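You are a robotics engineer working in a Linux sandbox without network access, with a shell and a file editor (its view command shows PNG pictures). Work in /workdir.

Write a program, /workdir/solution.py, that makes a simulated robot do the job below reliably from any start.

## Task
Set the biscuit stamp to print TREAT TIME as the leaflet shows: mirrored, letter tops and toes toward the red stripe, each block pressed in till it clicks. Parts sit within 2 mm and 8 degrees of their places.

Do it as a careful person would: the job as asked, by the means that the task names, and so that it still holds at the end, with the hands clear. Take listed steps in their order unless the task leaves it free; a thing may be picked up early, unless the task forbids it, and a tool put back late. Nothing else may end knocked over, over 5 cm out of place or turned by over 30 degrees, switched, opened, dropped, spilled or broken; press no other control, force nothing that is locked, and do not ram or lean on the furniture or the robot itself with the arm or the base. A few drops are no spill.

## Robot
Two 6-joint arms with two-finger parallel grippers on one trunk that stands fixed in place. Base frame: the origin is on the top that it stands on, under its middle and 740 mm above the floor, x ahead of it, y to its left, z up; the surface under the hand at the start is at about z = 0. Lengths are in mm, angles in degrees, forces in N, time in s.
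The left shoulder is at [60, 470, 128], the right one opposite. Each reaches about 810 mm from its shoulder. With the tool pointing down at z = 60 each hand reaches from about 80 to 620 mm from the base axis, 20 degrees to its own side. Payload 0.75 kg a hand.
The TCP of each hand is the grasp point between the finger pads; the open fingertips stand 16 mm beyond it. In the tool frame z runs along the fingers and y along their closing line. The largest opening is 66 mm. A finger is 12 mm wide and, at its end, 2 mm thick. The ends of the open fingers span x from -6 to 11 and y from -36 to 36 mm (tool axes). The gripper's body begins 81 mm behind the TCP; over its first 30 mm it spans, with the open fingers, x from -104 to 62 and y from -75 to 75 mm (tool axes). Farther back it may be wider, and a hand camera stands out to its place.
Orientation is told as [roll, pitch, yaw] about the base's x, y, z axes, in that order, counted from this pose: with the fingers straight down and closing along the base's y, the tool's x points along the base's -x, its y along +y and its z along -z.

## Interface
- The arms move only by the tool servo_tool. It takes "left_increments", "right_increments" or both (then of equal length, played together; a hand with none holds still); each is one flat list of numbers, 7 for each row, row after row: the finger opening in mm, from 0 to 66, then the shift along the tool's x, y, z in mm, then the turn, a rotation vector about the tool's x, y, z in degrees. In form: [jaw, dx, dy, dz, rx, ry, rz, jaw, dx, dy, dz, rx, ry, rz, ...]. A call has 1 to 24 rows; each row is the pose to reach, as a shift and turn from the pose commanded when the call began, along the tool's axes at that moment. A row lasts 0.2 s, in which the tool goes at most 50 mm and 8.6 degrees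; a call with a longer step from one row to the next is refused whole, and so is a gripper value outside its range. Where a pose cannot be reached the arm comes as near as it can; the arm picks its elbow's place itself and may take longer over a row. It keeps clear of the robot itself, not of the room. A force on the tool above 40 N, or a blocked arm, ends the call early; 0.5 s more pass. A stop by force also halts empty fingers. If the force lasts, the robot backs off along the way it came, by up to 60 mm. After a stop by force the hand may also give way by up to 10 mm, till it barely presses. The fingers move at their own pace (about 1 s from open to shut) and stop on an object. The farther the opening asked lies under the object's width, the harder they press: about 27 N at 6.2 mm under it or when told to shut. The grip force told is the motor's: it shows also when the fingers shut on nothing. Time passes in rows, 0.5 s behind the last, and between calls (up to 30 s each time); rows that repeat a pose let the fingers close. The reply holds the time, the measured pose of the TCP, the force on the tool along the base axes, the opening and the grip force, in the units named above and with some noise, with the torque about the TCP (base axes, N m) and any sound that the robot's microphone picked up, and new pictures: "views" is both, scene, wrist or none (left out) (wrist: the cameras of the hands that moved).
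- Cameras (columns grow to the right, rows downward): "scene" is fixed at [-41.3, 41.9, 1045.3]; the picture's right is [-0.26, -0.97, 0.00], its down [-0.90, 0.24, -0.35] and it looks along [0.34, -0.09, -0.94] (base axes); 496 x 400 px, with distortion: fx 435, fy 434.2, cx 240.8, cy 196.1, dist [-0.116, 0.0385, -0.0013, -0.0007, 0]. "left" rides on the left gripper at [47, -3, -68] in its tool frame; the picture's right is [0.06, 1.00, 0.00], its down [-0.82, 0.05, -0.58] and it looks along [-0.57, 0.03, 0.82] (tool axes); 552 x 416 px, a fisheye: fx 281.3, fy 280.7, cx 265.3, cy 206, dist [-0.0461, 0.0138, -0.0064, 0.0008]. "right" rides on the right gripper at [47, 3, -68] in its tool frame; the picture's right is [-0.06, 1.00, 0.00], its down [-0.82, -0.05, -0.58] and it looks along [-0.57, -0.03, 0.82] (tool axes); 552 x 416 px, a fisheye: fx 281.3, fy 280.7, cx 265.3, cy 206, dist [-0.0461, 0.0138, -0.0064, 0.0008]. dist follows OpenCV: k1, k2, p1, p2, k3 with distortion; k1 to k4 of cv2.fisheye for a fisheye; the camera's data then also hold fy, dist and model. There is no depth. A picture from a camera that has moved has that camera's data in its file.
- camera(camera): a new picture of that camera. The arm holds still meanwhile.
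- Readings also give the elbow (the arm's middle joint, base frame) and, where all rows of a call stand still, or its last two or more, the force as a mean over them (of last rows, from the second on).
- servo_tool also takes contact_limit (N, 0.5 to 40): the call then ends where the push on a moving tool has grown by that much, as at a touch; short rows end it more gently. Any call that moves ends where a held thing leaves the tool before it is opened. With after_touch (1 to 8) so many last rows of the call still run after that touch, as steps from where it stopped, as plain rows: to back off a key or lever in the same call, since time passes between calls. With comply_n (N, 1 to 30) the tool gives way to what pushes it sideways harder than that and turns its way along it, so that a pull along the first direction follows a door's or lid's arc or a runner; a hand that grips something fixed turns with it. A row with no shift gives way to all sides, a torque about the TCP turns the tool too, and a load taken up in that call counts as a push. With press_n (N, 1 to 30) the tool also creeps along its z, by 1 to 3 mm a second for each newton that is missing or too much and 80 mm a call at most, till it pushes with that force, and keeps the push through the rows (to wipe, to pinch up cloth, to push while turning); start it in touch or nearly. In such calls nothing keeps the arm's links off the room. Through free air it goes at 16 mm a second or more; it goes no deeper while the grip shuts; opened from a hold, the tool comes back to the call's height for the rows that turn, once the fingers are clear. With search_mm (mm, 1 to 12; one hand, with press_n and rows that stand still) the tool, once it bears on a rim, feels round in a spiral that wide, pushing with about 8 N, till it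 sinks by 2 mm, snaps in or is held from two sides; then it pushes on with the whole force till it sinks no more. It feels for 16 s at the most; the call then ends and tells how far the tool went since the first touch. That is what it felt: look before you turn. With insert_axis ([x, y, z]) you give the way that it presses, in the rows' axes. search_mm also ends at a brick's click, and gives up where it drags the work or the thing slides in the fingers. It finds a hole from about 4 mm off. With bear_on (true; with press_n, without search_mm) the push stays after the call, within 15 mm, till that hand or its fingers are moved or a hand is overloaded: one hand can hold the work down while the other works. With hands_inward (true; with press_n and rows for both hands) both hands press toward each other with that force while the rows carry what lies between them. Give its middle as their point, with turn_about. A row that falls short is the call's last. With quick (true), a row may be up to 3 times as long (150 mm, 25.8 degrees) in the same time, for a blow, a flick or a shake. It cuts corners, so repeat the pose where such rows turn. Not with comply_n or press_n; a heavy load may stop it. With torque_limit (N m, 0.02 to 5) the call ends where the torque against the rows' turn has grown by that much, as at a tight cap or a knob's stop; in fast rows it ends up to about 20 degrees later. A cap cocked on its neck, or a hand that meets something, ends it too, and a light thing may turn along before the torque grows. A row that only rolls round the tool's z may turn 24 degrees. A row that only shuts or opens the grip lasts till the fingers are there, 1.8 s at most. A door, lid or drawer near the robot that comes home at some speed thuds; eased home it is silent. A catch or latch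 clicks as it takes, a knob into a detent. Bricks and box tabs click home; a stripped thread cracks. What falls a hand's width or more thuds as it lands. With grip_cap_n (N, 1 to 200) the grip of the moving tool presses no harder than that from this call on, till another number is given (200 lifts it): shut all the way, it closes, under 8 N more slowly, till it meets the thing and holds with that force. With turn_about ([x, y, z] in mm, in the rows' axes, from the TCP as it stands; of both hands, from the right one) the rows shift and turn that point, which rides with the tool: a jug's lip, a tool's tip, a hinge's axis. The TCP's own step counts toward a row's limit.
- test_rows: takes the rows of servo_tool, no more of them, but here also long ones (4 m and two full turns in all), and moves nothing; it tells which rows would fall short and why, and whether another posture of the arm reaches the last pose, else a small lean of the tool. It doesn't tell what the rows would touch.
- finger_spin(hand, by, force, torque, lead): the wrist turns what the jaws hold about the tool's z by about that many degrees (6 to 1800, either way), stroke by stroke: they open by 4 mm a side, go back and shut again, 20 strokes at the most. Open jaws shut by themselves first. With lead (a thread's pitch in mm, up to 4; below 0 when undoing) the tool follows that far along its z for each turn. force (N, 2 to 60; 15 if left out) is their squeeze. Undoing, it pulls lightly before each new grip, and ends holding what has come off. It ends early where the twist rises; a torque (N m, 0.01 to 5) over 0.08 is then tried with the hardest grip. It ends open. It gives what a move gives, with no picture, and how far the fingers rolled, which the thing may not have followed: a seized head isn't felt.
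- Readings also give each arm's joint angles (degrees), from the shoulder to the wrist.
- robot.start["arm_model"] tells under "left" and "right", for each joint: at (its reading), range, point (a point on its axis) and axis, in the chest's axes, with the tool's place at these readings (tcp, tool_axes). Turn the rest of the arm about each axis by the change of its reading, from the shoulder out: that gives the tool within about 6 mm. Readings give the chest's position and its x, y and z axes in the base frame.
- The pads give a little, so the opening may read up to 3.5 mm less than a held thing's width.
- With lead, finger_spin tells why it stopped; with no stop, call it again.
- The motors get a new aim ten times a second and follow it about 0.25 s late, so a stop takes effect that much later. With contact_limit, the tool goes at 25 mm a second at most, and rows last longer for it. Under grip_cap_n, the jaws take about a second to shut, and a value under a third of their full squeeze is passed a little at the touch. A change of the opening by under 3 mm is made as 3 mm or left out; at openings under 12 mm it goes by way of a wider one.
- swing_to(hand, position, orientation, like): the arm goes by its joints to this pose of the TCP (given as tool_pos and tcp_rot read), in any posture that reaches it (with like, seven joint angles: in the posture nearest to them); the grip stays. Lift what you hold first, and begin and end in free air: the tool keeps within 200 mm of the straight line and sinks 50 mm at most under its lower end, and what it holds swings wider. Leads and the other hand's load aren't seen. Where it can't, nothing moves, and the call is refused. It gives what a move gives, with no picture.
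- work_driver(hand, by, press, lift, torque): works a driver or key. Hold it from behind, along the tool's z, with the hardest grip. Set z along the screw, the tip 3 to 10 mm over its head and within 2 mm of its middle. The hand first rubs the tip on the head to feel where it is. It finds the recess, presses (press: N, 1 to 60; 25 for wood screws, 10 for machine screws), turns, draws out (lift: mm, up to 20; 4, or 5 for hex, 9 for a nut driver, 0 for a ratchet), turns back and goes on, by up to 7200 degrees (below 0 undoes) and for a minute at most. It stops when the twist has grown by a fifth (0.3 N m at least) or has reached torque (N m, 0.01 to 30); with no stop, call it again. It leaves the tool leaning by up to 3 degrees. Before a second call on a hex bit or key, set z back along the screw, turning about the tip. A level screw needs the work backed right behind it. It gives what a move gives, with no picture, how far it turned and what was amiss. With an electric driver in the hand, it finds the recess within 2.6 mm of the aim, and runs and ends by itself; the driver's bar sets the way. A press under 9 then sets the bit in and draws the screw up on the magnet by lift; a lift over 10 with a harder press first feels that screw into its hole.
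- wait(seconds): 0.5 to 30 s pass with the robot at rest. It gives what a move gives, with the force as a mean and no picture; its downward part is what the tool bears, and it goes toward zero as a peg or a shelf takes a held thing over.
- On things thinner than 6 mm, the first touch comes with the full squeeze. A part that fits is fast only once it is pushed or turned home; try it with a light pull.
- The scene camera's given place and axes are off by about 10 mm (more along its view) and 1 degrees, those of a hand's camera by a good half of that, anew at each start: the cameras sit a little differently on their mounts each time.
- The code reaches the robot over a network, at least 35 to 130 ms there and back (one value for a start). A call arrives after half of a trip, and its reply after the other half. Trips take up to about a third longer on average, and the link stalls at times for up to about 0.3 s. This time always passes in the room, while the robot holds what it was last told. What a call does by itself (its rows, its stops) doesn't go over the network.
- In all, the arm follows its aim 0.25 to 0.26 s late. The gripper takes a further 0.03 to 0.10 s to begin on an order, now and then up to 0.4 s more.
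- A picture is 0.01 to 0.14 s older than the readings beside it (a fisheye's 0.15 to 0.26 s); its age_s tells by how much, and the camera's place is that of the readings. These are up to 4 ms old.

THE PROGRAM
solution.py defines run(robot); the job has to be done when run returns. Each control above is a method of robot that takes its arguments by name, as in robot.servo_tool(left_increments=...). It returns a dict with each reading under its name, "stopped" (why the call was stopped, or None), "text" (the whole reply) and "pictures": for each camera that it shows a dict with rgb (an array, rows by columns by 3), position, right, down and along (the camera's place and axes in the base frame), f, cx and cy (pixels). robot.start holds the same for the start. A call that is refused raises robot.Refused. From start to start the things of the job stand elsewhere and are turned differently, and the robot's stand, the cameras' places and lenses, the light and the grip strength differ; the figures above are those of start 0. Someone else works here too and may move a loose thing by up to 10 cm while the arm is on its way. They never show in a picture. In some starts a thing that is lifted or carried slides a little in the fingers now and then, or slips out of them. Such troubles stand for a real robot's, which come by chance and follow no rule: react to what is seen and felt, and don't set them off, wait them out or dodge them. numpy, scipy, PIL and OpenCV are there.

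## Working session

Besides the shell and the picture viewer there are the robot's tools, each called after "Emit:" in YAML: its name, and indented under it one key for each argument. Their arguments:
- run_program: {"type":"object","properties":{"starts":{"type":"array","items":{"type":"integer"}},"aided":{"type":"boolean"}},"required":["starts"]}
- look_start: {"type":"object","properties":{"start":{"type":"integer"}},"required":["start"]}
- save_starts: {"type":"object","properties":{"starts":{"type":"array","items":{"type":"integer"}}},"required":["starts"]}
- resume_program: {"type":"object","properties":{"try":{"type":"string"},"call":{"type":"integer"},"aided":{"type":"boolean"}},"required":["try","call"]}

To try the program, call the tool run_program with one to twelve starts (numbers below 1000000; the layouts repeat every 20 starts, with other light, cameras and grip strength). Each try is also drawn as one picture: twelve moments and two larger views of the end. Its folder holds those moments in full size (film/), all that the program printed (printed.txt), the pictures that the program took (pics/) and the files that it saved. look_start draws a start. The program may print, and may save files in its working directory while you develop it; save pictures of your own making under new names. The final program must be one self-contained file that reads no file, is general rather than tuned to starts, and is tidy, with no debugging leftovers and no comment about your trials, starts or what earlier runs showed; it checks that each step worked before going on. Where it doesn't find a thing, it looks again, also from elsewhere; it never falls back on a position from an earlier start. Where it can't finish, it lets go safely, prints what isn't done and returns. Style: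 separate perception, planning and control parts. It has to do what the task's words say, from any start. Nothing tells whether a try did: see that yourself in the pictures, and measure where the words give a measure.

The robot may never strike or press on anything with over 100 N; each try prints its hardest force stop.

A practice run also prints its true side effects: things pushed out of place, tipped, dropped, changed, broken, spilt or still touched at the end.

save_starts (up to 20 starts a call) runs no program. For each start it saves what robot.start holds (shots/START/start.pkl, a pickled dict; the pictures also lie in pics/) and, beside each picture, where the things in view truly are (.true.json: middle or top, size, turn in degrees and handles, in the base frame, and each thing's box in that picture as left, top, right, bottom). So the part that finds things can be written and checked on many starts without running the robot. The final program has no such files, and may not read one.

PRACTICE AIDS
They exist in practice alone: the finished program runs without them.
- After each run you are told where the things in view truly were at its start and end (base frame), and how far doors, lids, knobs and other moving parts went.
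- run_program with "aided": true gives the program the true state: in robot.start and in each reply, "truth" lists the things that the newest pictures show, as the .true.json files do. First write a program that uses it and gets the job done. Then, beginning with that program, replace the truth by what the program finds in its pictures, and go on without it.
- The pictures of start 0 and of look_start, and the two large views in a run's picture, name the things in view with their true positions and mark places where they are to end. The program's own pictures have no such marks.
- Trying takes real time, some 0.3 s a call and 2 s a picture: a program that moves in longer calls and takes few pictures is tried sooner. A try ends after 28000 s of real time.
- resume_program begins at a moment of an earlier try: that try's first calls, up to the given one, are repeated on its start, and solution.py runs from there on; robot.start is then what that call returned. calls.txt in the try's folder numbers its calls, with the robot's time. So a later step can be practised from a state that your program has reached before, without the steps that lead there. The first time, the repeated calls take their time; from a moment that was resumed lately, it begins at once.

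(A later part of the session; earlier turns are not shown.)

```bash
cd /workdir && cat src/e_fingers.py src/f_blocks.py src/g_glyph.py src/g_stock.py
```

```text
# ---- the fingers ------------------------------------------------------------

# Outline of the finger on the +y side when the jaws are shut (tool frame): its end, outer ridge and inner edge.
FINGER_LINES = (((8.7, 0.0, 16.0), (-1.6, 0.0, 16.1), 8),
                ((8.7, 0.8, 16.0), (16.2, 17.25, -22.0), 25),
                ((-1.6, 0.0, 16.1), (-22.0, 5.55, -42.0), 25))
FINGER_END = np.array([3.5, 0.0, 16.0])


def finger_outline(opening):
    points = np.vstack([np.add(a, np.linspace(0.1, 0.9, count)[:, None] * np.subtract(b, a))
                        for a, b, count in FINGER_LINES]) + opening / 2 * Y
    return np.vstack([points, points * [1, -1, 1]])


def find_mount(pictures, opening, told):
    """Pose of the hand camera in the tool frame, from where the fingers show in its pictures."""
    ridges = 0
    for picture in pictures:
        slopes = [cv2.Sobel(picture.smooth, cv2.CV_32F, *order) for order in ((1, 0), (0, 1))]
        ridges = ridges + np.minimum(sum((slope * slope).sum(-1) for slope in slopes), 120.0 ** 2) ** 0.25
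    lens, outline = pictures[0], finger_outline(opening)
    across = np.arange(-13, 13.1, 1.0)
    shifts = np.array(list(itertools.product(across, across, np.arange(-30, 30.1, 2.0)))) @ told[:3, :3].T
    for blur, cell in ((2.0, 0.4), (1.0, 0.15), (0.6, 0.0)):
        image = cv2.GaussianBlur(ridges, (0, 0), blur) - cv2.GaussianBlur(ridges, (0, 0), 4 * blur + 2)
        scores = np.concatenate([lens.sample(lens.project(carry(inverse(told), outline - part[:, None])), image).mean(1)
                                 for part in np.array_split(shifts, 8)])
        best = shifts[scores.argmax()]
        shifts = best + cell * np.array(list(itertools.product(range(-4, 5), repeat=3)))
    return shifted(told, best)


def cover_fingers(picture, mount, opening):
    """Mark the parts of a hand camera's picture that the fingers hide."""
    (apex, corner, _), (ridge, knee, _), (_, inner, _) = (map(np.array, line) for line in FINGER_LINES)
    knee, inner = ridge + 1.25 * (knee - ridge), corner + 1.3 * (inner - corner)
    path = [inner, corner, apex, ridge, knee, (24, 34, -36), (24, 70, -36), (-30, 70, -60)]
    path = np.vstack([np.linspace(a, b, 8) for a, b in zip(path, path[1:] + path[:1])]) + opening / 2 * Y
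    for side in (1, -1):
        outline = np.rint(picture.project(carry(inverse(mount), path * [1, side, 1]))).astype(np.int32)
        cv2.fillPoly(picture.hidden, [outline], 1)
        cv2.polylines(picture.hidden, [outline], True, 1, 5)


# ---- the blocks -------------------------------------------------------------

def hits_box(eye, through, box, beyond):
    """Whether rays from the eye through points meet a box, before those points or beyond them too."""
    rays = through - eye
    rays[np.abs(rays) < 1e-9] = 1e-9
    a, b = (box[0] - eye) / rays, (box[1] - eye) / rays
    enter, leave = np.minimum(a, b).max(1), np.maximum(a, b).min(1)
    return (enter < leave) & (beyond | (enter < 1))


class BlockEdges(Edges):
    """The edges of a block's head and foot, which are a little rounded."""

    def __init__(self, spacing):
        lines, faces, radii = [], [], []
        for (low, high), radius in ((HEAD, HEAD_ROUND), (FOOT, FOOT_ROUND)):
            middle, half = (low + high) / 2, (high - low) / 2 - radius
            for along, a, b in ((X, Y, Z), (Y, X, Z), (Z, X, Y)):
                for first, second in itertools.product((a, -a), (b, -b)):
                    if low is HEAD[0] or second[2] < 1:
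                        centre, reach = middle + half * (first + second), (half - 0.7) * along
                        lines.append((centre - reach, centre + reach, first + second))
                        faces.append((first, second))
                        radii.append(radius)
        super().__init__(lines, spacing)
        self.core, self.faces, self.radius = self.points, np.array(faces)[self.line], np.array(radii)[self.line, None]

    def seen_from(self, frame):
        """Set the points on the rounded edges for this view; returns which are outline and which creases."""
        eye = inverse(frame)[:3, 3]
        facing = ((eye - self.core)[:, None] * self.faces).sum(-1) > 0
        rim = facing[:, 0] != facing[:, 1]
        across = unit(np.cross(self.along, eye - self.core))
        across *= np.sign((across * self.outward).sum(1, keepdims=True))
        across = np.where(rim[:, None], across, unit(self.outward))
        self.points = self.core + self.radius * across
        outside = self.points + 0.8 * across
        outline = rim & ~np.any([hits_box(eye, outside, box, True) for box in (HEAD, FOOT, GLYPH)], 0)
        self.unhidden = facing.any(1) & ~np.any([hits_box(eye, outside, box, False) for box in (HEAD, FOOT)], 0)
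        return outline, self.unhidden & ~rim


BLOCK_EDGES = BlockEdges(1.2)


def cover_block(picture, mask, frame, margin=0):
    for box in (HEAD, FOOT, GLYPH):
        picture.cover(mask, carry(frame, box_corners(*box)), margin)


def pale_falls(gradient, colour):
    """A block is redder than the board and bluer than the wood."""
    level = colour.max(1, keepdims=True) + 25
    return np.maximum(-gradient[..., 0] / level[..., 0], -gradient[..., 2] / level[..., 2])


def fit_block(picture, frame, reaches, spread, hidden=None, prior=None):
    """Pose of a block in the camera's frame from its outline; reaches are in mm."""
    def visible(frame):
        outline, _ = BLOCK_EDGES.seen_from(frame)
        return outline & picture.shows(picture.project(carry(frame, BLOCK_EDGES.points)), hidden)

    scale = picture.focal[0] / np.linalg.norm(frame[:3, 3])
    return fit_edges(picture, BLOCK_EDGES, frame, visible, pale_falls, 0.03, [max(1.2, scale * mm) for mm in reaches],
                     frame if prior is None else prior, spread)


def paleness(rgb):
    return np.log(np.minimum(rgb[..., 0], 1.25 * rgb[..., 2]) + 15)


def find_spots(picture, within):
    """Places of pale spots of a block's size that the camera sees from above, at most `within` from it."""
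    cell, height, eye = 2.5, 22.0, picture.frame[:3, 3]
    xs, ys = (np.arange(max(low, middle - within), min(high, middle + within), cell)
              for middle, low, high in zip(eye, (-120, -680), (680, 680)))
    flat, shown = picture.flatten(inverse(picture.frame) @ pose(height * Z), xs, ys)
    pale = cv2.GaussianBlur(paleness(flat), (0, 0), 0.8)
    ground = cv2.morphologyEx(pale, cv2.MORPH_OPEN, cv2.getStructuringElement(cv2.MORPH_ELLIPSE, (19, 19)))
    rise = cv2.GaussianBlur((pale - ground) * shown, (0, 0), 2.2)
    rows, columns = np.nonzero((rise == cv2.dilate(rise, np.ones((13, 13), np.uint8))) & (rise > 0.3) & shown)
    spots = np.c_[xs[columns], ys[rows], np.full(len(rows), height)]
    reach = np.linalg.norm(spots - eye, axis=1)
    return spots[(reach < within) & (eye[2] - height > 0.4 * reach)]


# How a block can rest: its rotation at yaw 0, the height of its origin, and the yaws that look different.
RESTS = {"flat": (turn(-90 * Y), 8.5, 360), "on edge": (turn(90 * X), 12.0, 360),
         "upright": (np.eye(3), 14.5, 180), "inverted": (turn(180 * X), 10.5, 180)}
COARSE_EDGES = BlockEdges(2.5)
RESTING_SPREAD = np.array([4.0, 4.0, 1.3, 1.0, 1.0, 8.0])


def rest_of(frame):
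    """The name of the rest that is nearest to a pose."""
    axis = np.abs(frame[2, :3]).argmax()
    return ("flat", "on edge", "upright" if frame[2, 2] > 0 else "inverted")[axis]


def levelled(frame):
    """A block's pose with its tilt from the nearest rest taken out."""
    axis = np.abs(frame[2, :3]).argmax()
    up = frame[:3, axis] * np.sign(frame[2, axis])
    return pose(frame[:3, 3], turn(unit(np.cross(up, Z)) * np.degrees(np.arccos(min(up[2], 1.0)))) @ frame[:3, :3])


def fit_resting(picture, frame, reaches):
    """A block's pose in the base frame, held near its level and its rest."""
    spread = np.sqrt(np.kron(np.eye(2), frame[:3, :3].T ** 2) @ RESTING_SPREAD ** 2)
    fit = fit_block(picture, inverse(picture.frame) @ frame, reaches, spread)
    fit.rating = rate_block(picture, fit.frame) if fit.count else -1.0
    fit.frame = picture.frame @ fit.frame
    return fit


def rate_block(picture, frame, hidden=None):
    """How well a block at this pose (camera frame) explains the picture: near 1 if it does."""
    middle, scale = picture.project(frame[:3, 3]), picture.focal[0] / np.linalg.norm(frame[:3, 3])
    low, high = (np.clip(middle + way * 30 * scale, 0, picture.size).astype(int) for way in (-1, 1))
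    window, eye = np.s_[low[1]:high[1], low[0]:high[0]], inverse(frame)[:3, 3]
    body, glyph, seams = np.zeros((3, *picture.hidden.shape), np.uint8)
    for mask, box in ((body, HEAD), (body, FOOT), (glyph, GLYPH)):
        picture.cover(mask, carry(frame, box_corners(*box)))
    outline, crease = BLOCK_EDGES.seen_from(frame)
    for line in np.unique(BLOCK_EDGES.line[BLOCK_EDGES.unhidden]):
        ends = BLOCK_EDGES.points[BLOCK_EDGES.unhidden & (BLOCK_EDGES.line == line)][[0, -1]]
        cv2.polylines(seams, [np.rint(picture.project(carry(frame, ends))).astype(np.int32)], False, 1, int(1.5 * scale) + 2)
    if eye[2] < HEAD[0][2]:
        picture.cover(seams, carry(frame, box_corners(HEAD[0], HEAD[1] * [1, 1, -1])), 2)
    body, glyph, seams, colour = body[window], glyph[window], seams[window], picture.smooth[window]
    shown = (picture.hidden if hidden is None else hidden)[window] == 0
    if eye[2] < HEAD[1][2]:
        glyph = glyph & ~body

    def grown(mask, pixels):
        return cv2.dilate(mask, np.ones((3, 3), np.uint8), iterations=int(pixels)) > 0

    inside = ~grown(1 - body | glyph, 2) & shown
    if inside.sum() < 20:
        return -1.0
    around, area = grown(body, 5 * scale) & ~grown(body, 1) & shown, body.sum()
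    pale = paleness(colour)
    cream = np.median(colour[inside & (pale >= np.percentile(pale[inside], 60))], 0)
    tint = np.log((colour[..., 0] + 5) / (colour[..., 2] + 5) * (cream[2] + 5) / (cream[0] + 5))
    shade, red = pale - paleness(cream), np.clip((redness(colour) - redness(cream) - 0.17) / 0.1, 0, 1)
    creamy = (tint > -0.12) & (tint < 0.2 - 0.35 * shade)
    busy = np.hypot(*np.gradient(pale)) > 0.06
    marked = (glyph > 0) & shown
    faults = (1 - creamy[inside].mean(),
              2 * (around & creamy & (shade > -0.35)).sum() / area,
              3 * (busy & inside & (seams == 0)).sum() / area,
              2 * (red * (shade < -0.7))[(around | inside) & ~grown(glyph, 2)].sum() / area,
              max(0, marked.sum() - 4 * (shade[marked] < -0.6).sum()) / area)
    pixels, normals = BLOCK_EDGES.in_picture(picture, frame, outline)
    weight = picture.shows(pixels, hidden) * np.linalg.norm(
        np.cross(unit(BLOCK_EDGES.points[outline] - eye), BLOCK_EDGES.along[outline]), axis=1)
    _, size = find_steps(picture, pixels, normals, 1.0, pale_falls)
    edges = (weight * np.minimum(size / 0.05, 1)).sum() / (weight.sum() + 1)
    rate_block.parts = (edges, *faults)
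    return float(edges - sum(faults))


def shows_whole(picture, position):
    """Whether nothing hides a block at this place."""
    ring = np.array([turn(angle * Z) @ X for angle in range(0, 360, 30)]) * 15
    centre = carry(inverse(picture.frame), position)
    return bool(picture.shows(picture.project(np.vstack([centre, centre + ring]))).all())


def identify(picture, spot, levels):
    """The best fit of a resting block to the pale spot at this place."""
    camera = inverse(picture.frame)
    pixel = picture.pixels(spot)
    scale = picture.focal[0] / np.linalg.norm(carry(camera, spot))
    blurred = np.log(cv2.GaussianBlur(picture.rgb[..., ::2], (0, 0), 0.7 * scale) + 25)
    slopes = np.dstack([cv2.Sobel(blurred, cv2.CV_32F, *order, scale=scale / 8) for order in ((1, 0), (0, 1))])
    shifts = scale * np.array(list(itertools.product(np.arange(-10, 10.1, 1.25), repeat=2)))
    guesses = []
    for level, (rotation, height, period) in itertools.product(levels, RESTS.values()):
        middle = picture.on_level(pixel, level + height)[0]
        scored = []
        for yaw in range(0, period, 10):
            frame = camera @ pose(middle, turn(yaw * Z) @ rotation)
            outline, crease = COARSE_EDGES.seen_from(frame)
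            pixels, normals = COARSE_EDGES.in_picture(picture, frame, outline | crease)
            slope, outline = picture.sample(pixels + shifts[:, None], slopes), outline[outline | crease]
            rise = slope[..., :2] * normals[:, :1] + slope[..., 2:] * normals[:, 1:]
            fall = np.where(outline, np.maximum(0, -rise.min(-1)), np.abs(rise[..., 0]))
            scores = (fall / (fall + 0.08)) @ np.where(outline, 1, 0.6) / (outline.sum() + 0.3 * (~outline).sum())
            scored.append((scores.max(), yaw, pixel + shifts[scores.argmax()]))
        for before, (score, yaw, place), after in zip(scored[-1:] + scored, scored, scored[1:] + scored[:1]):
            if score >= max(before[0], after[0]):
                guesses.append((score, pose(picture.on_level(place, level + height)[0], turn(yaw * Z) @ rotation)))
    guesses.sort(key=lambda guess: -guess[0])
    fits = [fit_resting(picture, frame, (1.5, 1.2, 0.8, 0.5)) for _, frame in guesses[:5 + 5 * len(levels)]]
    identify.fits = fits
    return max(fits, key=lambda fit: fit.rating)


def refit(picture, frame):
    """The best fit of a resting block near the pose that it is thought to have."""
    fits = []
    for shift in itertools.product((0, -4, 4), (0, -4, 4), (0,)):
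        fits.append(fit_resting(picture, shifted(frame, shift), (3, 2, 1.2, 0.8, 0.5)))
        if fits[-1].rating > 0.88:
            break
    return max(fits, key=lambda fit: fit.rating)


def fit_held(picture, hold):
    """Pose, in the tool frame, of the block between the fingers; it may have slid or turned on the pads."""
    camera = inverse(picture.frame) @ picture.tool

    def fit_from(start, reaches, spread):
        spread = np.sqrt(np.kron(np.eye(2), start[:3, :3].T ** 2) @ np.array(spread) ** 2)
        fit = fit_block(picture, camera @ start, reaches, spread, picture.beyond_lens)
        fit.rating = rate_block(picture, fit.frame, picture.beyond_lens) + fit.support if fit.count else -1.0
        fit.frame = inverse(camera) @ fit.frame
        return fit

    best = fit_from(hold, (2, 1.5, 1, 0.5), (1.5, 1, 1.5, 0.5, 1.5, 0.5))
    if best.support < 0.8:
        for x, z, angle in itertools.product((-4, 0, 4), (-3, 1, 5), (-16, 0, 16)):
            start = pose(hold[:3, 3] + [x, 0, z], turn(angle * Y) @ hold[:3, :3])
            fit = fit_from(start, (3, 2.5, 2, 1.2, 0.8, 0.5), (3, 1, 3, 0.5, 8, 0.5))
            if fit.rating > best.rating + 0.1:
                best = fit
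    return best


# ---- the glyphs -------------------------------------------------------------

def strokes(*lines, width=1.7):
    """The bars that make up lines through points of a letter's grid."""
    bars = []
    for line in lines:
        points = 2.88 * np.array(line)
            beyond, aside = unit(b - a) * 0.3, unit(b - a)[::-1] * [1, -1] * width / 2
            bars.append(np.array([a - beyond + aside, a - beyond - aside, b + beyond - aside, b + beyond + aside]))
    return bars


def discs(*circles):
    angles = np.linspace(0, 2 * np.pi, 20, endpoint=False)
    return [np.c_[x + radius * np.cos(angles), y + radius * np.sin(angles)] for x, y, radius in circles]


# Convex parts of the glyphs as they stand on the blocks (mirrored), top toward +y.
GLYPHS = {
    "I": strokes([(0, 3), (0, -3)]),
    "T": strokes([(0, 3), (0, -3)], [(-2, 3), (2, 3)]),
    "E": strokes([(-2, 3), (2, 3), (2, -3), (-2, -3)], [(2, 0), (-1, 0)]),
    "M": strokes([(-2, -3), (-2, 3), (0, -1), (2, 3), (2, -3)]),
    "A": strokes([(-2, -3), (0, 3), (2, -3)], [(-1.33, -1), (1.33, -1)]),
    "R": strokes([(2, -3), (2, 3), (-1, 3), (-2, 2), (-2, 1), (-1, 0), (2, 0)], [(0, 0), (-2, -3)]),
    "bone": strokes([(0, 2), (0, -2)], width=3.2) + discs(*itertools.product((-2.25, 2.25), (-6.75, 6.75), [2.6])),
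    "paw": discs((0, -3.95, 3.8), (-5.65, 1.65, 1.5), (5.65, 1.65, 1.5), (-2.2, 5.8, 1.5), (2.2, 5.8, 1.5))}
SYMMETRIC = ("I", "bone")
HALF_TURN = pose(rotation=turn(180 * Z))
GOOD_MATCH = 0.75
CELL, FACE = 0.25, np.array([30, 44])     # the grid on which a block's face is looked at, and its half size in cells


def glyph_image(name, eye):
    """What a raised glyph hides of the head's top, seen from an eye in the block's frame."""
    image = np.zeros(4 * (2 * FACE[::-1] + 1), np.uint8)
    gain = (eye[2] - GLYPH[0][2]) / (eye[2] - GLYPH[1][2])
    for part in GLYPHS[name]:
        points = 4 * (np.vstack([part, eye[:2] + (part - eye[:2]) * gain]) / CELL + FACE) + 1.5
        cv2.fillConvexPoly(image, cv2.convexHull(np.rint(16 * points).astype(np.int32)), 255, shift=4)
    image = cv2.resize(image, None, fx=0.25, fy=0.25, interpolation=cv2.INTER_AREA)
    return cv2.GaussianBlur(image.astype(np.float32), (0, 0), 0.35 / CELL)


def match_glyphs(picture, frame, names, play, hidden=None):
    """For a block (camera frame): how well each glyph fits its face, and with what shift; nothing if that doesn't show."""
    eye, rim = inverse(frame)[:3, 3], int(play / CELL)
    flat, shown = picture.flatten(frame @ pose(GLYPH[0][2] * Z), *(np.arange(-n, n + 1) * CELL for n in FACE + rim), hidden)
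    if eye[2] < 0.55 * np.linalg.norm(eye) or shown[rim:-rim, rim:-rim].mean() < 0.9:
        return []
    brown = np.log((flat[..., 0] + 4) / (flat[..., 1] + 4))     # unlike darkness, this doesn't follow the shadows
    ground, glyph = np.percentile(brown[rim:-rim, rim:-rim], (25, 93))
    brown = np.clip((brown - ground) / (0.7 * (glyph - ground) + 1e-3), 0, 1).astype(np.float32)
    matches = []
    for name in names:
        match = cv2.matchTemplate(brown, glyph_image(name, eye), cv2.TM_CCOEFF_NORMED)
        _, score, _, place = cv2.minMaxLoc(cv2.resize(match, None, fx=4, fy=4, interpolation=cv2.INTER_CUBIC))
        matches.append((score, name, np.r_[((np.array(place) + 0.5) / 4 - 0.5 - rim) * CELL, 0]))
    return matches


def read_glyph(picture, frame, hidden=None, play=1.5):
    """The glyph on a block (camera frame) and whether it stands half a turn round; None unless that is clear."""
    matches = [(score, name, False) for score, name, _ in match_glyphs(picture, frame, GLYPHS, play, hidden)]
    matches += [(score, name, True) for score, name, _ in
                match_glyphs(picture, frame @ HALF_TURN, set(GLYPHS) - set(SYMMETRIC), play, hidden)]
    matches.sort(reverse=True)
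    read_glyph.matches = matches
    return matches[0][1:] if matches and matches[0][0] > GOOD_MATCH and matches[0][0] - matches[1][0] > 0.06 else None


def find_mark(picture, frame, name, hidden=None):
    """The pixel of the middle of a block's face (camera frame), told by its glyph, or None."""
    for score, _, shift in match_glyphs(picture, frame, [name], 2.5, hidden):
        if score > GOOD_MATCH:
            return picture.project(carry(frame, shift + GLYPH[0][2] * Z))
    return None


# ---- keeping stock of the loose blocks ----------------------------------------

def note_glyph(picture, block, hidden=None):
    """Read a block's glyph, if the picture shows it."""
    found = read_glyph(picture, inverse(picture.frame) @ block.frame, hidden)
    trace("glyph", picture, block, found)
    if found:
        block.readings = block.readings + 1 if found == (block.glyph, False) else 1
        block.glyph, block.frame = found[0], block.frame @ HALF_TURN if found[1] else block.frame


def confirm_block(picture, block):
    """Bring a block's pose up to date from a close picture, or doubt it if it isn't there."""
    fit = refit(picture, block.frame)
    trace("refit", picture, fit, block.frame)
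    near = distance(fit.frame, block.frame) < 3.5 and angle_between(fit.frame, block.frame) < 4
    if fit.support > 0.65 and fit.rating > 0.6 or near and fit.support > 0.55 and fit.rating > 0.15:
        block.frame = levelled(fit.frame)
        note_glyph(picture, block)
    else:
        block.doubt()


def block_at(picture, blocks, spot):
    """The block, if any, that a pale spot in this picture belongs to."""
    eye = picture.frame[:3, 3]
    misses = [np.linalg.norm(np.cross(block.position - eye, unit(spot - eye))) for block in blocks]
    return blocks[int(np.argmin(misses))] if blocks and min(misses) < 20 else None


def loose_spots(world, picture, within):
    """Pale spots that aren't part of the bar, the leaflet or the robot."""
    camera = inverse(picture.frame) @ world.bar
    picture.cover(picture.hidden, carry(camera, box_corners(*BAR)), 1)
    for index in world.filled:
        picture.cover(picture.hidden, carry(camera @ seat(index), box_corners(*BLOCK)), 3)
    spots = find_spots(picture, within)
    return [spot for spot in spots if world.in_work_area(spot) and world.distances(spot, blocks=[]) > 4]


def note_spots(world, picture, within):
    """Add the spots of a picture from afar as blocks that still need a close look."""
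    for spot in loose_spots(world, picture, within):
        if block_at(picture, world.blocks, spot) is None:
            world.blocks.append(Block(pose(spot)))


def note_blocks(world, picture, within):
    """Identify what a close picture shows, apart from the blocks that are known already."""
    for spot in loose_spots(world, picture, within):
        known = block_at(picture, world.blocks, spot)
        if known is not None and known.sure:
            continue
        fit = identify(picture, spot, world.levels(spot))
        trace("identify", picture, fit, spot)
        if fit.rating > 0.75 and shows_whole(picture, fit.frame[:3, 3]):
            block = known or Block(None)
            block.frame, block.sure = levelled(fit.frame), True
            note_glyph(picture, block)
            world.blocks = [other for other in world.blocks if other is not known
                            and distance(other.frame, block.frame) > (15 if other.sure else 25)] + [block]
        elif known is not None and (fit.rating > 0.3 or not shows_whole(picture, spot)):
            known.frame, known.sighted = pose(spot), picture
        elif known is None and fit.rating > 0.4:
            world.blocks.append(Block(pose(spot)))
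```

```bash
cd /workdir && cat src/h_kin.py src/i_paths.py src/j_plan.py
```

```text
# =============================================================================
# The arm's model and its calibration
# =============================================================================

JOINTS = [0, 1, 3, 4, 5, 6]     # the third of the seven readings is a joint that this arm doesn't have


class Kinematics:
    """A waist, a shoulder, an elbow and a wrist of three joints whose axes meet.  Takes stacks of postures too."""

    def __init__(self, start, hand):
        model = start["arm_model"][hand]
        chest = pose(start["chest position"], nearest_rotation(np.array(start["chest axes"], float).T))
        self.limits = np.array(model["range"], float)[JOINTS]
        self._refer(np.array(model["at"], float)[JOINTS], carry(chest, np.array(model["point"])[JOINTS]),
                    unit(np.array(model["axis"], float)[JOINTS] @ chest[:3, :3].T),
                    chest @ pose(model["tcp"], nearest_rotation(np.array(model["tool_axes"], float).T)))
        straight = self.at * [0, 1, 1, 0, 0, 0]
        tool, points, axes = self.chain(straight)
        self._refer(straight, points, axes, tool)
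        self.shoulder = self.points[1]

    def _refer(self, at, points, axes, tool):
        self.at, self.points, self.axes, self.tool = at, points, axes, tool
        self._cross = np.array([np.cross(np.eye(3), axis) for axis in axes])

    def _turns(self, joints):
        angles = np.radians(joints - self.at)[..., None, None]
        return np.eye(3) + np.sin(angles) * self._cross + (1 - np.cos(angles)) * (self._cross @ self._cross)

    def chain(self, joints):
        """The tool's pose, and a point on each joint's axis with that axis."""
        turns, rotation, shift, points, axes = self._turns(joints), np.eye(3), np.zeros(joints.shape[:-1] + (3,)), [], []
        for j in range(6):
            points.append(rotation @ self.points[j] + shift)
            rotation = rotation @ turns[..., j, :, :]
            axes.append(rotation @ self.axes[j])
            shift = points[j] - rotation @ self.points[j]
        return pose(shift, rotation) @ self.tool, np.stack(points, -2), np.stack(axes, -2)

    def forward(self, joints):
        return self.chain(np.asarray(joints, float))[0]

    def linearise(self, joints, target):
        """The Jacobian at these joint angles and what is left to go to the target, in base axes."""
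        tool, points, axes = self.chain(joints)
        gap = np.r_[target[:3, 3] - tool[:3, 3], turn_vector(target[:3, :3] @ tool[:3, :3].T)]
        return np.vstack([np.radians(np.cross(axes, tool[:3, 3] - points)).T, axes.T]), gap

    def posture(self, target):
        """Joint angles for a pose, with the elbow up and the wrist bent down; NaN where it is out of reach."""
        def rise(vector):
            return np.arctan2(vector[..., 2], np.hypot(vector[..., 0], vector[..., 1]))

        upper, lower, span = self.points[2] - self.shoulder, self.points[4] - self.points[2], self.points[4] - self.shoulder
        a, b = np.linalg.norm(upper), np.linalg.norm(lower)
        wrist = target[..., :3, :] @ np.r_[carry(inverse(self.tool), self.points[4]), 1] - self.shoulder
        c = np.linalg.norm(wrist, axis=-1)
        c = np.where((c > abs(a - b) + 1) & (c < a + b), c, np.nan)
        at_shoulder, at_elbow = np.arccos((a * a + c * c - b * b) / (2 * a * c)), np.arccos((a * a + b * b - c * c) / (2 * a * b))
        lift = np.arctan2(upper[2], upper @ unit(span * [1, 1, 0]))
        down = np.sign(self.axes[1:3] @ np.cross(Z, span))
        joints = np.zeros(c.shape + (6,)) + self.at
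        joints[..., 0] = wrap((heading(wrist) - heading(span)) * self.axes[0, 2])
        joints[..., 1] += down[0] * np.degrees(lift - rise(wrist) - at_shoulder)
        joints[..., 2] += down[1] * np.degrees(np.arccos(-upper @ lower / (a * b)) - at_elbow)
        turns = self._turns(joints)
        forearm = turns[..., 0, :, :] @ turns[..., 1, :, :] @ turns[..., 2, :, :]
        basis = nearest_rotation(np.c_[self.axes[3], self.axes[4], np.cross(self.axes[3], self.axes[4])])
        m = basis.T @ np.swapaxes(forearm, -1, -2) @ target[..., :3, :3] @ self.tool[:3, :3].T @ basis
        joints[..., 3] = np.degrees(np.arctan2(m[..., 1, 0], -m[..., 2, 0]))
        joints[..., 4] = np.degrees(np.arccos(np.clip(m[..., 0, 0], -1, 1)))
        joints[..., 5] = np.degrees(np.arctan2(m[..., 0, 1], m[..., 0, 2])) * np.sign(self.axes[5] @ self.axes[3])
        return joints

    def room(self, joints):
        """Degrees left to the nearest joint limit, to the stretched elbow or to the straight wrist."""
        low = np.maximum(self.limits[:, 0], [-180, -180, 26, -115, 20, -180])
        high = np.minimum(self.limits[:, 1], [180, 180, 166, 115, 180, 180])
        return np.nan_to_num(np.minimum(joints - low, high - joints).min(-1), nan=-90.0)


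class Calibration:
    """Offsets of the joints' readings and of the camera's mount, fitted to views of the bar."""

    SPREAD = np.r_[[2.5] * 6, [0.7] * 3]
    SLACK = np.diag(np.r_[[0.5] * 3, [0.12] * 3] ** 2)

    def __init__(self, kinematics, mount):
        self.kinematics, self.seen_mount = kinematics, mount
        self.values, self.views = np.zeros(9), []

    @property
    def offsets(self):
        return self.values[:6]

    def mount(self, values=None):
        """The mount's error is a turn about the finger ends, whose place in the picture is known."""
        values = self.values if values is None else values
        return pose(FINGER_END, turn(values[6:])) @ pose(-FINGER_END) @ self.seen_mount

    def camera(self, joints, values=None):
        values = self.values if values is None else values
        return self.kinematics.forward(joints + values[:6]) @ self.mount(values)

    def add(self, joints, fit):
        covariance = 6 * np.linalg.inv(fit.information + 1e-3 * np.eye(6)) + self.SLACK
        self.views.append((joints, fit.frame, np.linalg.cholesky(np.linalg.inv(covariance)).T))

    def residuals(self, values, bar):
        misses = [weight @ untwist(inverse(self.camera(joints, values) @ seen) @ bar)
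                  for joints, seen, weight in self.views]
        return np.concatenate(misses + [values / self.SPREAD])


def level_pose(x, y, yaw, height=BAR_TOP):
    return pose([x, y, height], turn(yaw * Z))


def calibrate(calibrations, bar):
    """Fit both arms' calibrations and the bar's pose together; returns that pose."""
    def residuals(values):
        frame = level_pose(*values[:3])
        return np.concatenate([calibration.residuals(part, frame)
                               for calibration, part in zip(calibrations, values[3:].reshape(-1, 9))])

    first = np.concatenate([[bar[0, 3], bar[1, 3], heading(bar[:3, 0])]] + [c.values for c in calibrations])
    values = least_squares(residuals, first, loss="soft_l1", f_scale=2.0, max_nfev=12).x
    for calibration, part in zip(calibrations, values[3:].reshape(-1, 9)):
        calibration.values = part
    return level_pose(*values[:3])


# =============================================================================
# Planning
# =============================================================================

# Sections through a finger (z, x from, x to, y from, y to; y counted from its pad) and boxes of the hand's body.
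FINGER_SECTIONS = ((16, -1.6, 8.7, 0, 2), (6, -5.5, 11, 0, 6), (-7, -11, 14, 1, 12), (-21, -19, 19, 2, 20),
                   (-34, -27, 26, 3, 29), (-50, -25, 23, 4, 30), (-68, -25, 23, 4, 30))
HAND_BOXES = (((-38, -75, -100), (28, 75, -76)), ((30, -12, -92), (62, 12, -76)), ((40, -10, -76), (54, 10, -66)),
              ((-104, -26, -135), (-55, 26, -81)), ((-42, -42, -228), (42, 42, -128)))
BODY_MARGIN, FOREARM_RADIUS = 6.0, 40.0


def lattice(low, high, spacing):
    """Points on the surface of a box."""
    axes = [np.linspace(a, b, int(np.ceil((b - a) / spacing)) + 1) for a, b in zip(low, high)]
    points = np.array(list(itertools.product(*axes)))
    return points[(np.isclose(points, low) | np.isclose(points, high)).any(1)]


FINGER_POINTS = np.vstack([lattice((x0, y0, z), (x1, y1, z), 15) for z, x0, x1, y0, y1 in FINGER_SECTIONS])
BODY_POINTS = np.vstack([lattice(low, high, 22 if high[2] > -90 else 45) for low, high in HAND_BOXES])


class World:
    """What is known of the room: the bar, the board, the loose blocks and the pockets that are filled."""

    def __init__(self, shoulders):
        self.bar = self.board = None
        self.blocks, self.filled = [], set()
        # The robot's own stand, as (x, y, radius, top).
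        self.posts = np.array([(0, 0, 26, 1200), (0, 0, 54, 75)] + [
            (x + ahead, y, radius, top) for x, y, _ in shoulders
            for ahead, radius, top in ((0, 112, 80), (0, 62, 170), (-140, 80, 80))], np.float32)

    def boxes(self, blocks):
        """Obstacles as (frame, low corner, high corner)."""
        boxes = [(pose(), (-2000, -2000, -200), (2000, 2000, 0))]
        if self.board is not None:
            boxes += [(self.board, *box) for box in (BOARD, CRADLE, BEHIND_BOARD)]
            boxes += [(self.board @ LEAFLET_FACE, (-600, 0, 0), (600, 200, 310)), (self.bar, *BAR)]
            boxes += [(self.bar @ seat(index), *BLOCK) for index in self.filled]
        return boxes + [(block.frame, *BLOCK) if block.sure else (pose(block.position), (-20, -20, -12), (20, 20, 18))
                        for block in blocks]

    def distances(self, points, blocks):
        """From each point to the nearest obstacle, with these loose blocks; below 0 inside one."""
        frames, low, high = (np.array(part, np.float32) for part in zip(*self.boxes(blocks)))
        rotations = frames[:, :3, :3]
        middles = np.einsum("ki,kij->kj", frames[:, :3, 3], rotations) + (low + high) / 2
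        flat = points.reshape(-1, 3).T.astype(np.float32)
        local = rotations.transpose(2, 0, 1).reshape(-1, 3) @ flat
        beyond = np.abs(local.reshape(3, len(frames), -1) - middles.T[..., None]) - (high - low).T[..., None] / 2
        gaps = np.sqrt((np.maximum(beyond, 0) ** 2).sum(0)) + np.minimum(beyond.max(0), 0)
        x, y, radius, top = self.posts.T[..., None]
        posts = np.maximum(np.hypot(flat[0] - x, flat[1] - y) - radius, flat[2] - top)
        return np.minimum(gaps.min(0), posts.min(0)).reshape(points.shape[:-1])

    def clearance(self, kinematics, joints, opening, ignore=None, load=None):
        """How far the hand, its load (a pose in the tool frame) and the forearm stay from everything."""
        tools, pivots, _ = kinematics.chain(np.atleast_2d(joints))
        finger = FINGER_POINTS + opening / 2 * Y
        near = np.vstack([finger, finger * [1, -1, 1]] + ([] if load is None else [carry(load, lattice(*BLOCK, 13))]))
        shares = np.linspace(0, 1, 9)[:, None]
        forearm = pivots[:, 2:3] * shares + pivots[:, 4:5] * (1 - shares)
        points = np.concatenate([carry(tools, np.vstack([near, BODY_POINTS])), forearm], 1)
        margins = np.r_[[0] * len(near), [BODY_MARGIN] * len(BODY_POINTS), [FOREARM_RADIUS] * len(shares)]
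        return (self.distances(points, [block for block in self.blocks if block is not ignore]) - margins).min(1)

    def free_spots(self, ignore=None):
        """Places on the board where a block can be set down, and how far each is from other things."""
        spots = np.array(list(itertools.product(np.arange(-280, 281, 20), np.arange(-85, 186, 15), [BOARD[1][2]])))
        gaps = np.linalg.norm(np.maximum(np.abs(spots[:, :2]) - CRADLE[1][:2], 0), axis=1) + 20
        spots = carry(self.board, spots)
        for x, y, radius, _ in self.posts:
            gaps = np.minimum(gaps, np.hypot(spots[:, 0] - x, spots[:, 1] - y) - radius - 50)
        for block in self.blocks:
            if block is not ignore:
                gaps = np.minimum(gaps, np.linalg.norm((spots - block.position)[:, :2], axis=1))
        return spots[gaps > 48], gaps[gaps > 48]

    def inside_board(self, position):
        """How far a place lies within the board's edges."""
        local = carry(inverse(self.board), position)
        return min(*(local - BOARD[0])[:2], *(BOARD[1] - local)[:2])

    def in_work_area(self, position):
        return position[0] > 20 and self.inside_board(position) > -150

    def levels(self, position):
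        """Heights that a block at this place may rest on, the likeliest first."""
        inside = self.inside_board(position)
        return [BOARD_TOP] if inside > 25 else [0.0] if inside < -25 else [BOARD_TOP, 0.0][::1 if inside > 0 else -1]


def sweep(kinematics, postures, step, swing=7.0):
    """Joint angles from posture to posture, at most `step` mm and `swing` degrees of the tool apart."""
    path = [postures[0]]
    for goal in postures[1:]:
        tools = kinematics.forward(np.linspace(path[-1], goal, 9))
        pace = max(max(distance(a, b) / step, angle_between(a, b) / swing) for a, b in zip(tools, tools[1:]))
        if pace > 1e-3:
            path += list(np.linspace(path[-1], goal, int(np.ceil(8 * pace)) + 1)[1:])
    return np.array(path if len(path) > 1 else 2 * path)


def route(world, kinematics, start, goal, opening, load=None):
    """The lowest way between two postures that keeps well clear of everything, else a slower, narrow one, or None."""
    def detours(joints):
        tool = kinematics.forward(joints)
        inward = unit((kinematics.shoulder - tool[:3, 3]) * [1, 1, 0])
        options = [(0, joints)]
        for up, back in ((25, 0), (25, 20), (55, 0), (55, 45), (100, 0), (50, 120), (110, 110), (110, 220)):
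            posture = kinematics.posture(shifted(tool, up * Z + back * inward))
            posture[5] = joints[5] + wrap(posture[5] - joints[5])
            if kinematics.room(posture) > 0:
                options.append((up + 0.5 * back, posture))
        return options

    ways = []
    for (_, first), (_, last) in sorted(itertools.product(detours(start), detours(goal)),
                                        key=lambda pair: pair[0][0] + pair[1][0]):
        path = sweep(kinematics, [start, first, last, goal], 20.0)
        gaps = world.clearance(kinematics, path, opening, load=load)
        rows = np.arange(len(path))
        needed = np.minimum(18.0, np.minimum(gaps[0] + 2.0 * rows, gaps[-1] + 2.0 * rows[::-1]) - 2.0)
        if (gaps >= needed).all():
            return sweep(kinematics, [start, first, last, goal], 38.0)[1:]
        if gaps.min() >= min(8.0, gaps[0] - 1, gaps[-1] - 1):
            ways.append(((needed - gaps).max(), path))
    return min(ways, key=lambda way: way[0])[1][1:] if ways else None


LOOK_AT = np.array([10.0, 0.0, 72.0])     # a place in the tool frame that the hand camera sees well


def viewpoints(world, arms, position, farther=0.0):
    """(arm, posture) from which a hand camera sees a place from near, the best first."""
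    options, others = [], [block for block in world.blocks if np.linalg.norm(block.position - position) > 25]
    for arm in arms:
        for lean, cost in ((-15, 0), (0, 15), (15, 40), (30, 70)):
            tools = np.array([tool_pose(position, yaw, lean) for yaw in range(-180, 180, 20)]) @ pose(-LOOK_AT - farther * Z)
            postures = arm.kinematics.posture(tools)
            room = arm.kinematics.room(postures)
            costs = cost + 0.25 * np.abs(postures - arm.true_joints).max(1) + 2 * np.maximum(0, 20 - room) \
                + 0.3 * np.linalg.norm(position - arm.kinematics.shoulder)
            options += [(costs[i], arm, postures[i], tools[i]) for i in np.flatnonzero(room > 3)]
    for _, arm, posture, tool in sorted(options, key=lambda option: option[0]):
        sight = np.linspace(position, carry(tool, arm.calibration.seen_mount[:3, 3]), 12)[3:]
        if world.clearance(arm.kinematics, posture, OPEN)[0] > 12 and world.distances(sight, others).min() > 3:
            yield arm, posture


# ---- taking and setting down --------------------------------------------------
#
# The hand can't lean far enough to put a lying block straight into the bar.  So it takes the block
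# with a lean one way, sets it down upright with a lean the other way, and takes it again from above.
# A block that is out of reach for that is first carried to a better place.

HOLD = np.array([3.5, 0.0, 13.0])     # the middle of a gripped block in the tool frame
HOVER, ABOVE_SEAT = 28.0, 30.0        # heights from which the hand looks and goes straight down
LEANS = (0, -20, 20, -40, 32, -48)
TIPS_NEEDED = {"upright": 0, "flat": 1, "on edge": 1, "inverted": 2}


class Grasp:
    """An arm's hold on a block: that one's pose in the tool frame and its width between the pads."""

    def __init__(self, arm, hold, width, tight=False):
        self.arm, self.hold, self.width, self.tight = arm, hold, width, tight
        self.opening, self.margin = (width + 8, 2.0) if tight else (width + 16, 4.0)
        self.tries, self.mark = 0, None

    def tool(self, frame):
        return frame @ inverse(self.hold)


def grasps(arms, frame, tight=False):
    """The ways to take a resting block; the tight ones open less and reach less deep."""
    for axis, sign, lean in itertools.product(np.flatnonzero(np.abs(frame[2, :3]) < 0.5), (1, -1), LEANS):
        middle = frame[:3, 3] + frame[:3, axis] * (BLOCK[0] + BLOCK[1])[axis] / 2 + 3 * tight * Z
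        tool = tool_pose(middle, heading(sign * frame[:3, axis]) - 90, lean) @ pose(-HOLD)
        for arm in arms:
            yield Grasp(arm, inverse(tool) @ frame, (BLOCK[1] - BLOCK[0])[axis], tight)


def lowest_point(frame):
    """The height of a block's lowest corner."""
    return min(carry(frame, box_corners(*box))[:, 2].min() for box in (HEAD, FOOT, GLYPH))


def tilt(frame):
    return angle_between(frame, levelled(frame))


def releases(hold):
    """Poses of the tool, at yaw 0, in which a block held so touches down at the origin and comes to rest."""
    for up in np.vstack([hold[:3, :3].T, -hold[:3, :3].T]):
        needed = np.degrees(np.arctan2(up[0], -up[2]))
        for lean in {np.clip(needed, -40, 32), np.clip(needed, -48, 40)}:
            if abs(up[1]) < 0.3 and abs(lean - needed) < 12:
                tool = tool_pose((0, 0, 0), 0, lean)
                yield shifted(tool, -np.r_[(tool @ hold)[:2, 3], lowest_point(tool @ hold)])


def effort(arm, tools, since):
    """A cost for poses of the tool: far from a posture and near the arm's limits is dear, out of reach endless."""
    postures = arm.kinematics.posture(tools)
    room = np.minimum(arm.kinematics.room(postures), arm.kinematics.room(arm.kinematics.posture(shifted(tools, HOVER * Z))))
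    return np.where(room > 4, 0.2 * np.abs(postures - since).max(-1) + 3 * np.maximum(0, 20 - room), np.inf)


def has_room(world, grasp, tools, block):
    """Whether the open hand fits at these poses, which lie just over the ground, and on its way down to them."""
    kinematics = grasp.arm.kinematics
    return np.all([world.clearance(kinematics, kinematics.posture(shifted(tools, up * Z)), grasp.opening, block)
                   > grasp.margin for up in (3, HOVER)], 0)


def plan_pocket(world, grasp, glyph):
    """The pocket's number and the block's pose there (bar frame) for a block held so, or None."""
    arm, (x, _, z), options = grasp.arm, grasp.hold[:3, 3] - HOLD, []
    if abs(grasp.hold[1, 1]) < 0.9 or grasp.hold[2, 2] > -0.992 or abs(x) > 3.5 or not -3 < z < 5:
        return None
    for index in set(range(len(ROW))) - world.filled:
        if glyph in (ROW[index], None):
            for place in (seat(index), seat(index) @ HALF_TURN)[:1 + (glyph in SYMMETRIC or glyph is None)]:
                neighbours = len(world.filled & {index - 1, index + 1})
                options.append((effort(arm, grasp.tool(world.bar @ place), arm.true_joints) + 10 * neighbours ** 2, index, place))
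    cost, *best = min(options, key=lambda option: option[0], default=[np.inf])
    return best if cost < np.inf else None


class PocketSearch:
    """Where to aim a block: each time that it stops on an edge, the pocket is less likely to lie there."""

    OFFSETS = np.stack(np.meshgrid(*[np.arange(-3.6, 3.7, 0.15)] * 2, [0]), -1)[:, :, 0]

    def __init__(self, target):
        self.target = target
        squares = (self.OFFSETS ** 2).sum(-1)
        self.chance = np.exp(-squares / (2 * 0.5 ** 2)) + 0.04 * np.exp(-squares / (2 * 1.4 ** 2))

    def best(self):
        chance = cv2.GaussianBlur(self.chance, (0, 0), 4)
        return self.target @ pose(self.OFFSETS.reshape(-1, 3)[chance.argmax()])

    def missed(self, tool, play):
        """Note a stop with the tool at this pose; `play` is the room along and across the bar."""
        offset = (inverse(self.target) @ tool)[:2, 3]
        self.chance *= 1 - 0.8 * np.exp(-(((self.OFFSETS[..., :2] - offset) / play) ** 4).sum(-1))


def plan_press(world, arms, index):
    """An arm, and its tool's pose in the bar's frame, that has its shut fingers on the block in a pocket."""
    tools = [tool_pose(carry(seat(index), GLYPH[1][2] * Z), yaw) @ pose(-FINGER_END) for yaw in (0, 180)]
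    return min(itertools.product(arms, tools), key=lambda pair: effort(pair[0], world.bar @ pair[1], pair[0].true_joints))


def advances(world, grasp, frame, glyph):
    """Whether a block taken so can go into the bar or be tipped."""
    tips = TIPS_NEEDED[rest_of(frame)]
    if not tips:
        return plan_pocket(world, grasp, glyph) is not None
    return any(TIPS_NEEDED[rest_of(tool @ grasp.hold)] < tips for tool in releases(grasp.hold))


class SetDown:
    def __init__(self, cost, tool, frame, onward):
        self.cost, self.tool, self.frame, self.onward = cost, tool, frame, onward


def plan_set_down(world, arms, grasp, block, tool_now):
    """Where to set a held block down so that it is tipped as far as can be and easy to take again, or None."""
    arm, options = grasp.arm, []
    spots, gaps = world.free_spots(block)
    spins = np.array([turn(yaw * Z) for yaw in range(0, 360, 20)])
    places = pose(spots[:, None], spins).reshape(-1, 4, 4)
    away = np.linalg.norm(spots - tool_now[:3, 3], axis=1) + np.linalg.norm(spots - world.bar[:3, 3], axis=1)
    base = np.repeat(np.maximum(0, 70 - gaps) + 0.1 * away, len(spins))
    for release in releases(grasp.hold):
        rest = rest_of(release @ grasp.hold)
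        resting = pose(RESTS[rest][1] * Z, levelled(release @ grasp.hold)[:3, :3])
        costs = base + effort(arm, places @ release, arm.kinematics.posture(tool_now)) + 1000 * TIPS_NEEDED[rest] \
            + 2 * tilt(release @ grasp.hold)
        chosen = np.flatnonzero(costs < np.inf)
        tools, frames, costs = places[chosen] @ release, places[chosen] @ resting, costs[chosen]
        onward = [other for other in grasps(arms, resting) if advances(world, other, resting, block.glyph)]
        efforts = np.array([effort(other.arm, other.tool(frames), other.arm.kinematics.posture(tools) if other.arm is arm
                                   else other.arm.true_joints) for other in onward]).reshape(len(onward), len(chosen))
        for part in np.array_split(np.argsort(costs + efforts.min(0, initial=400))[:600], 20):
            part = part[has_room(world, grasp, tools[part], block)] if len(part) else part
            extra = np.full(len(part), 400.0)
            for other, row in zip(onward, efforts[:, part]):
                reached = np.flatnonzero(row < extra)
                if len(reached):
                    reached = reached[has_room(world, other, other.tool(frames[part[reached]]), block)]
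                    extra[reached] = row[reached]
            options += [SetDown(costs[i] + more, tools[i], frames[i], more < 400) for i, more in zip(part, extra)]
            if (extra < 400).any():
                break
    return min(options, key=lambda option: option.cost, default=None)


def plan_grasp(world, arms, blocks):
    """The next block and the grasp on it: one that brings it nearer to the bar, else one that carries it to a better place."""
    options = []
    for block, tight in itertools.product(blocks, (False, True)):
        for grasp in grasps(arms, block.frame, tight):
            tool = grasp.tool(block.frame)
            cost = effort(grasp.arm, tool, grasp.arm.true_joints)
            if cost < np.inf:
                direct = not tight and advances(world, grasp, block.frame, block.glyph)
                cost += 600 * TIPS_NEEDED[rest_of(block.frame)] + 700 * max(0, block.attempts - 3) + 300 * (not direct) + 900 * tight \
                    + 100 * (abs(grasp.hold[1, 2]) > 0.5) + 60 * (1 + tool[2, 2]) + 40 * (tool[2, 0] > 0.1) \
                    + 250 * sum(angle_between(tool, earlier) < 10 for earlier in block.missed)
                options.append((cost, block, grasp, tool, direct))
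    for _, block, grasp, tool, direct in sorted(options, key=lambda option: option[0]):
        if has_room(world, grasp, tool, block)[0]:
            if direct and rest_of(block.frame) == "upright":
                return block, grasp
            plan = plan_set_down(world, arms, grasp, block, tool)
            if plan and (plan.onward or TIPS_NEEDED[rest_of(plan.frame)] < TIPS_NEEDED[rest_of(block.frame)]):
                return block, grasp
    return None
```

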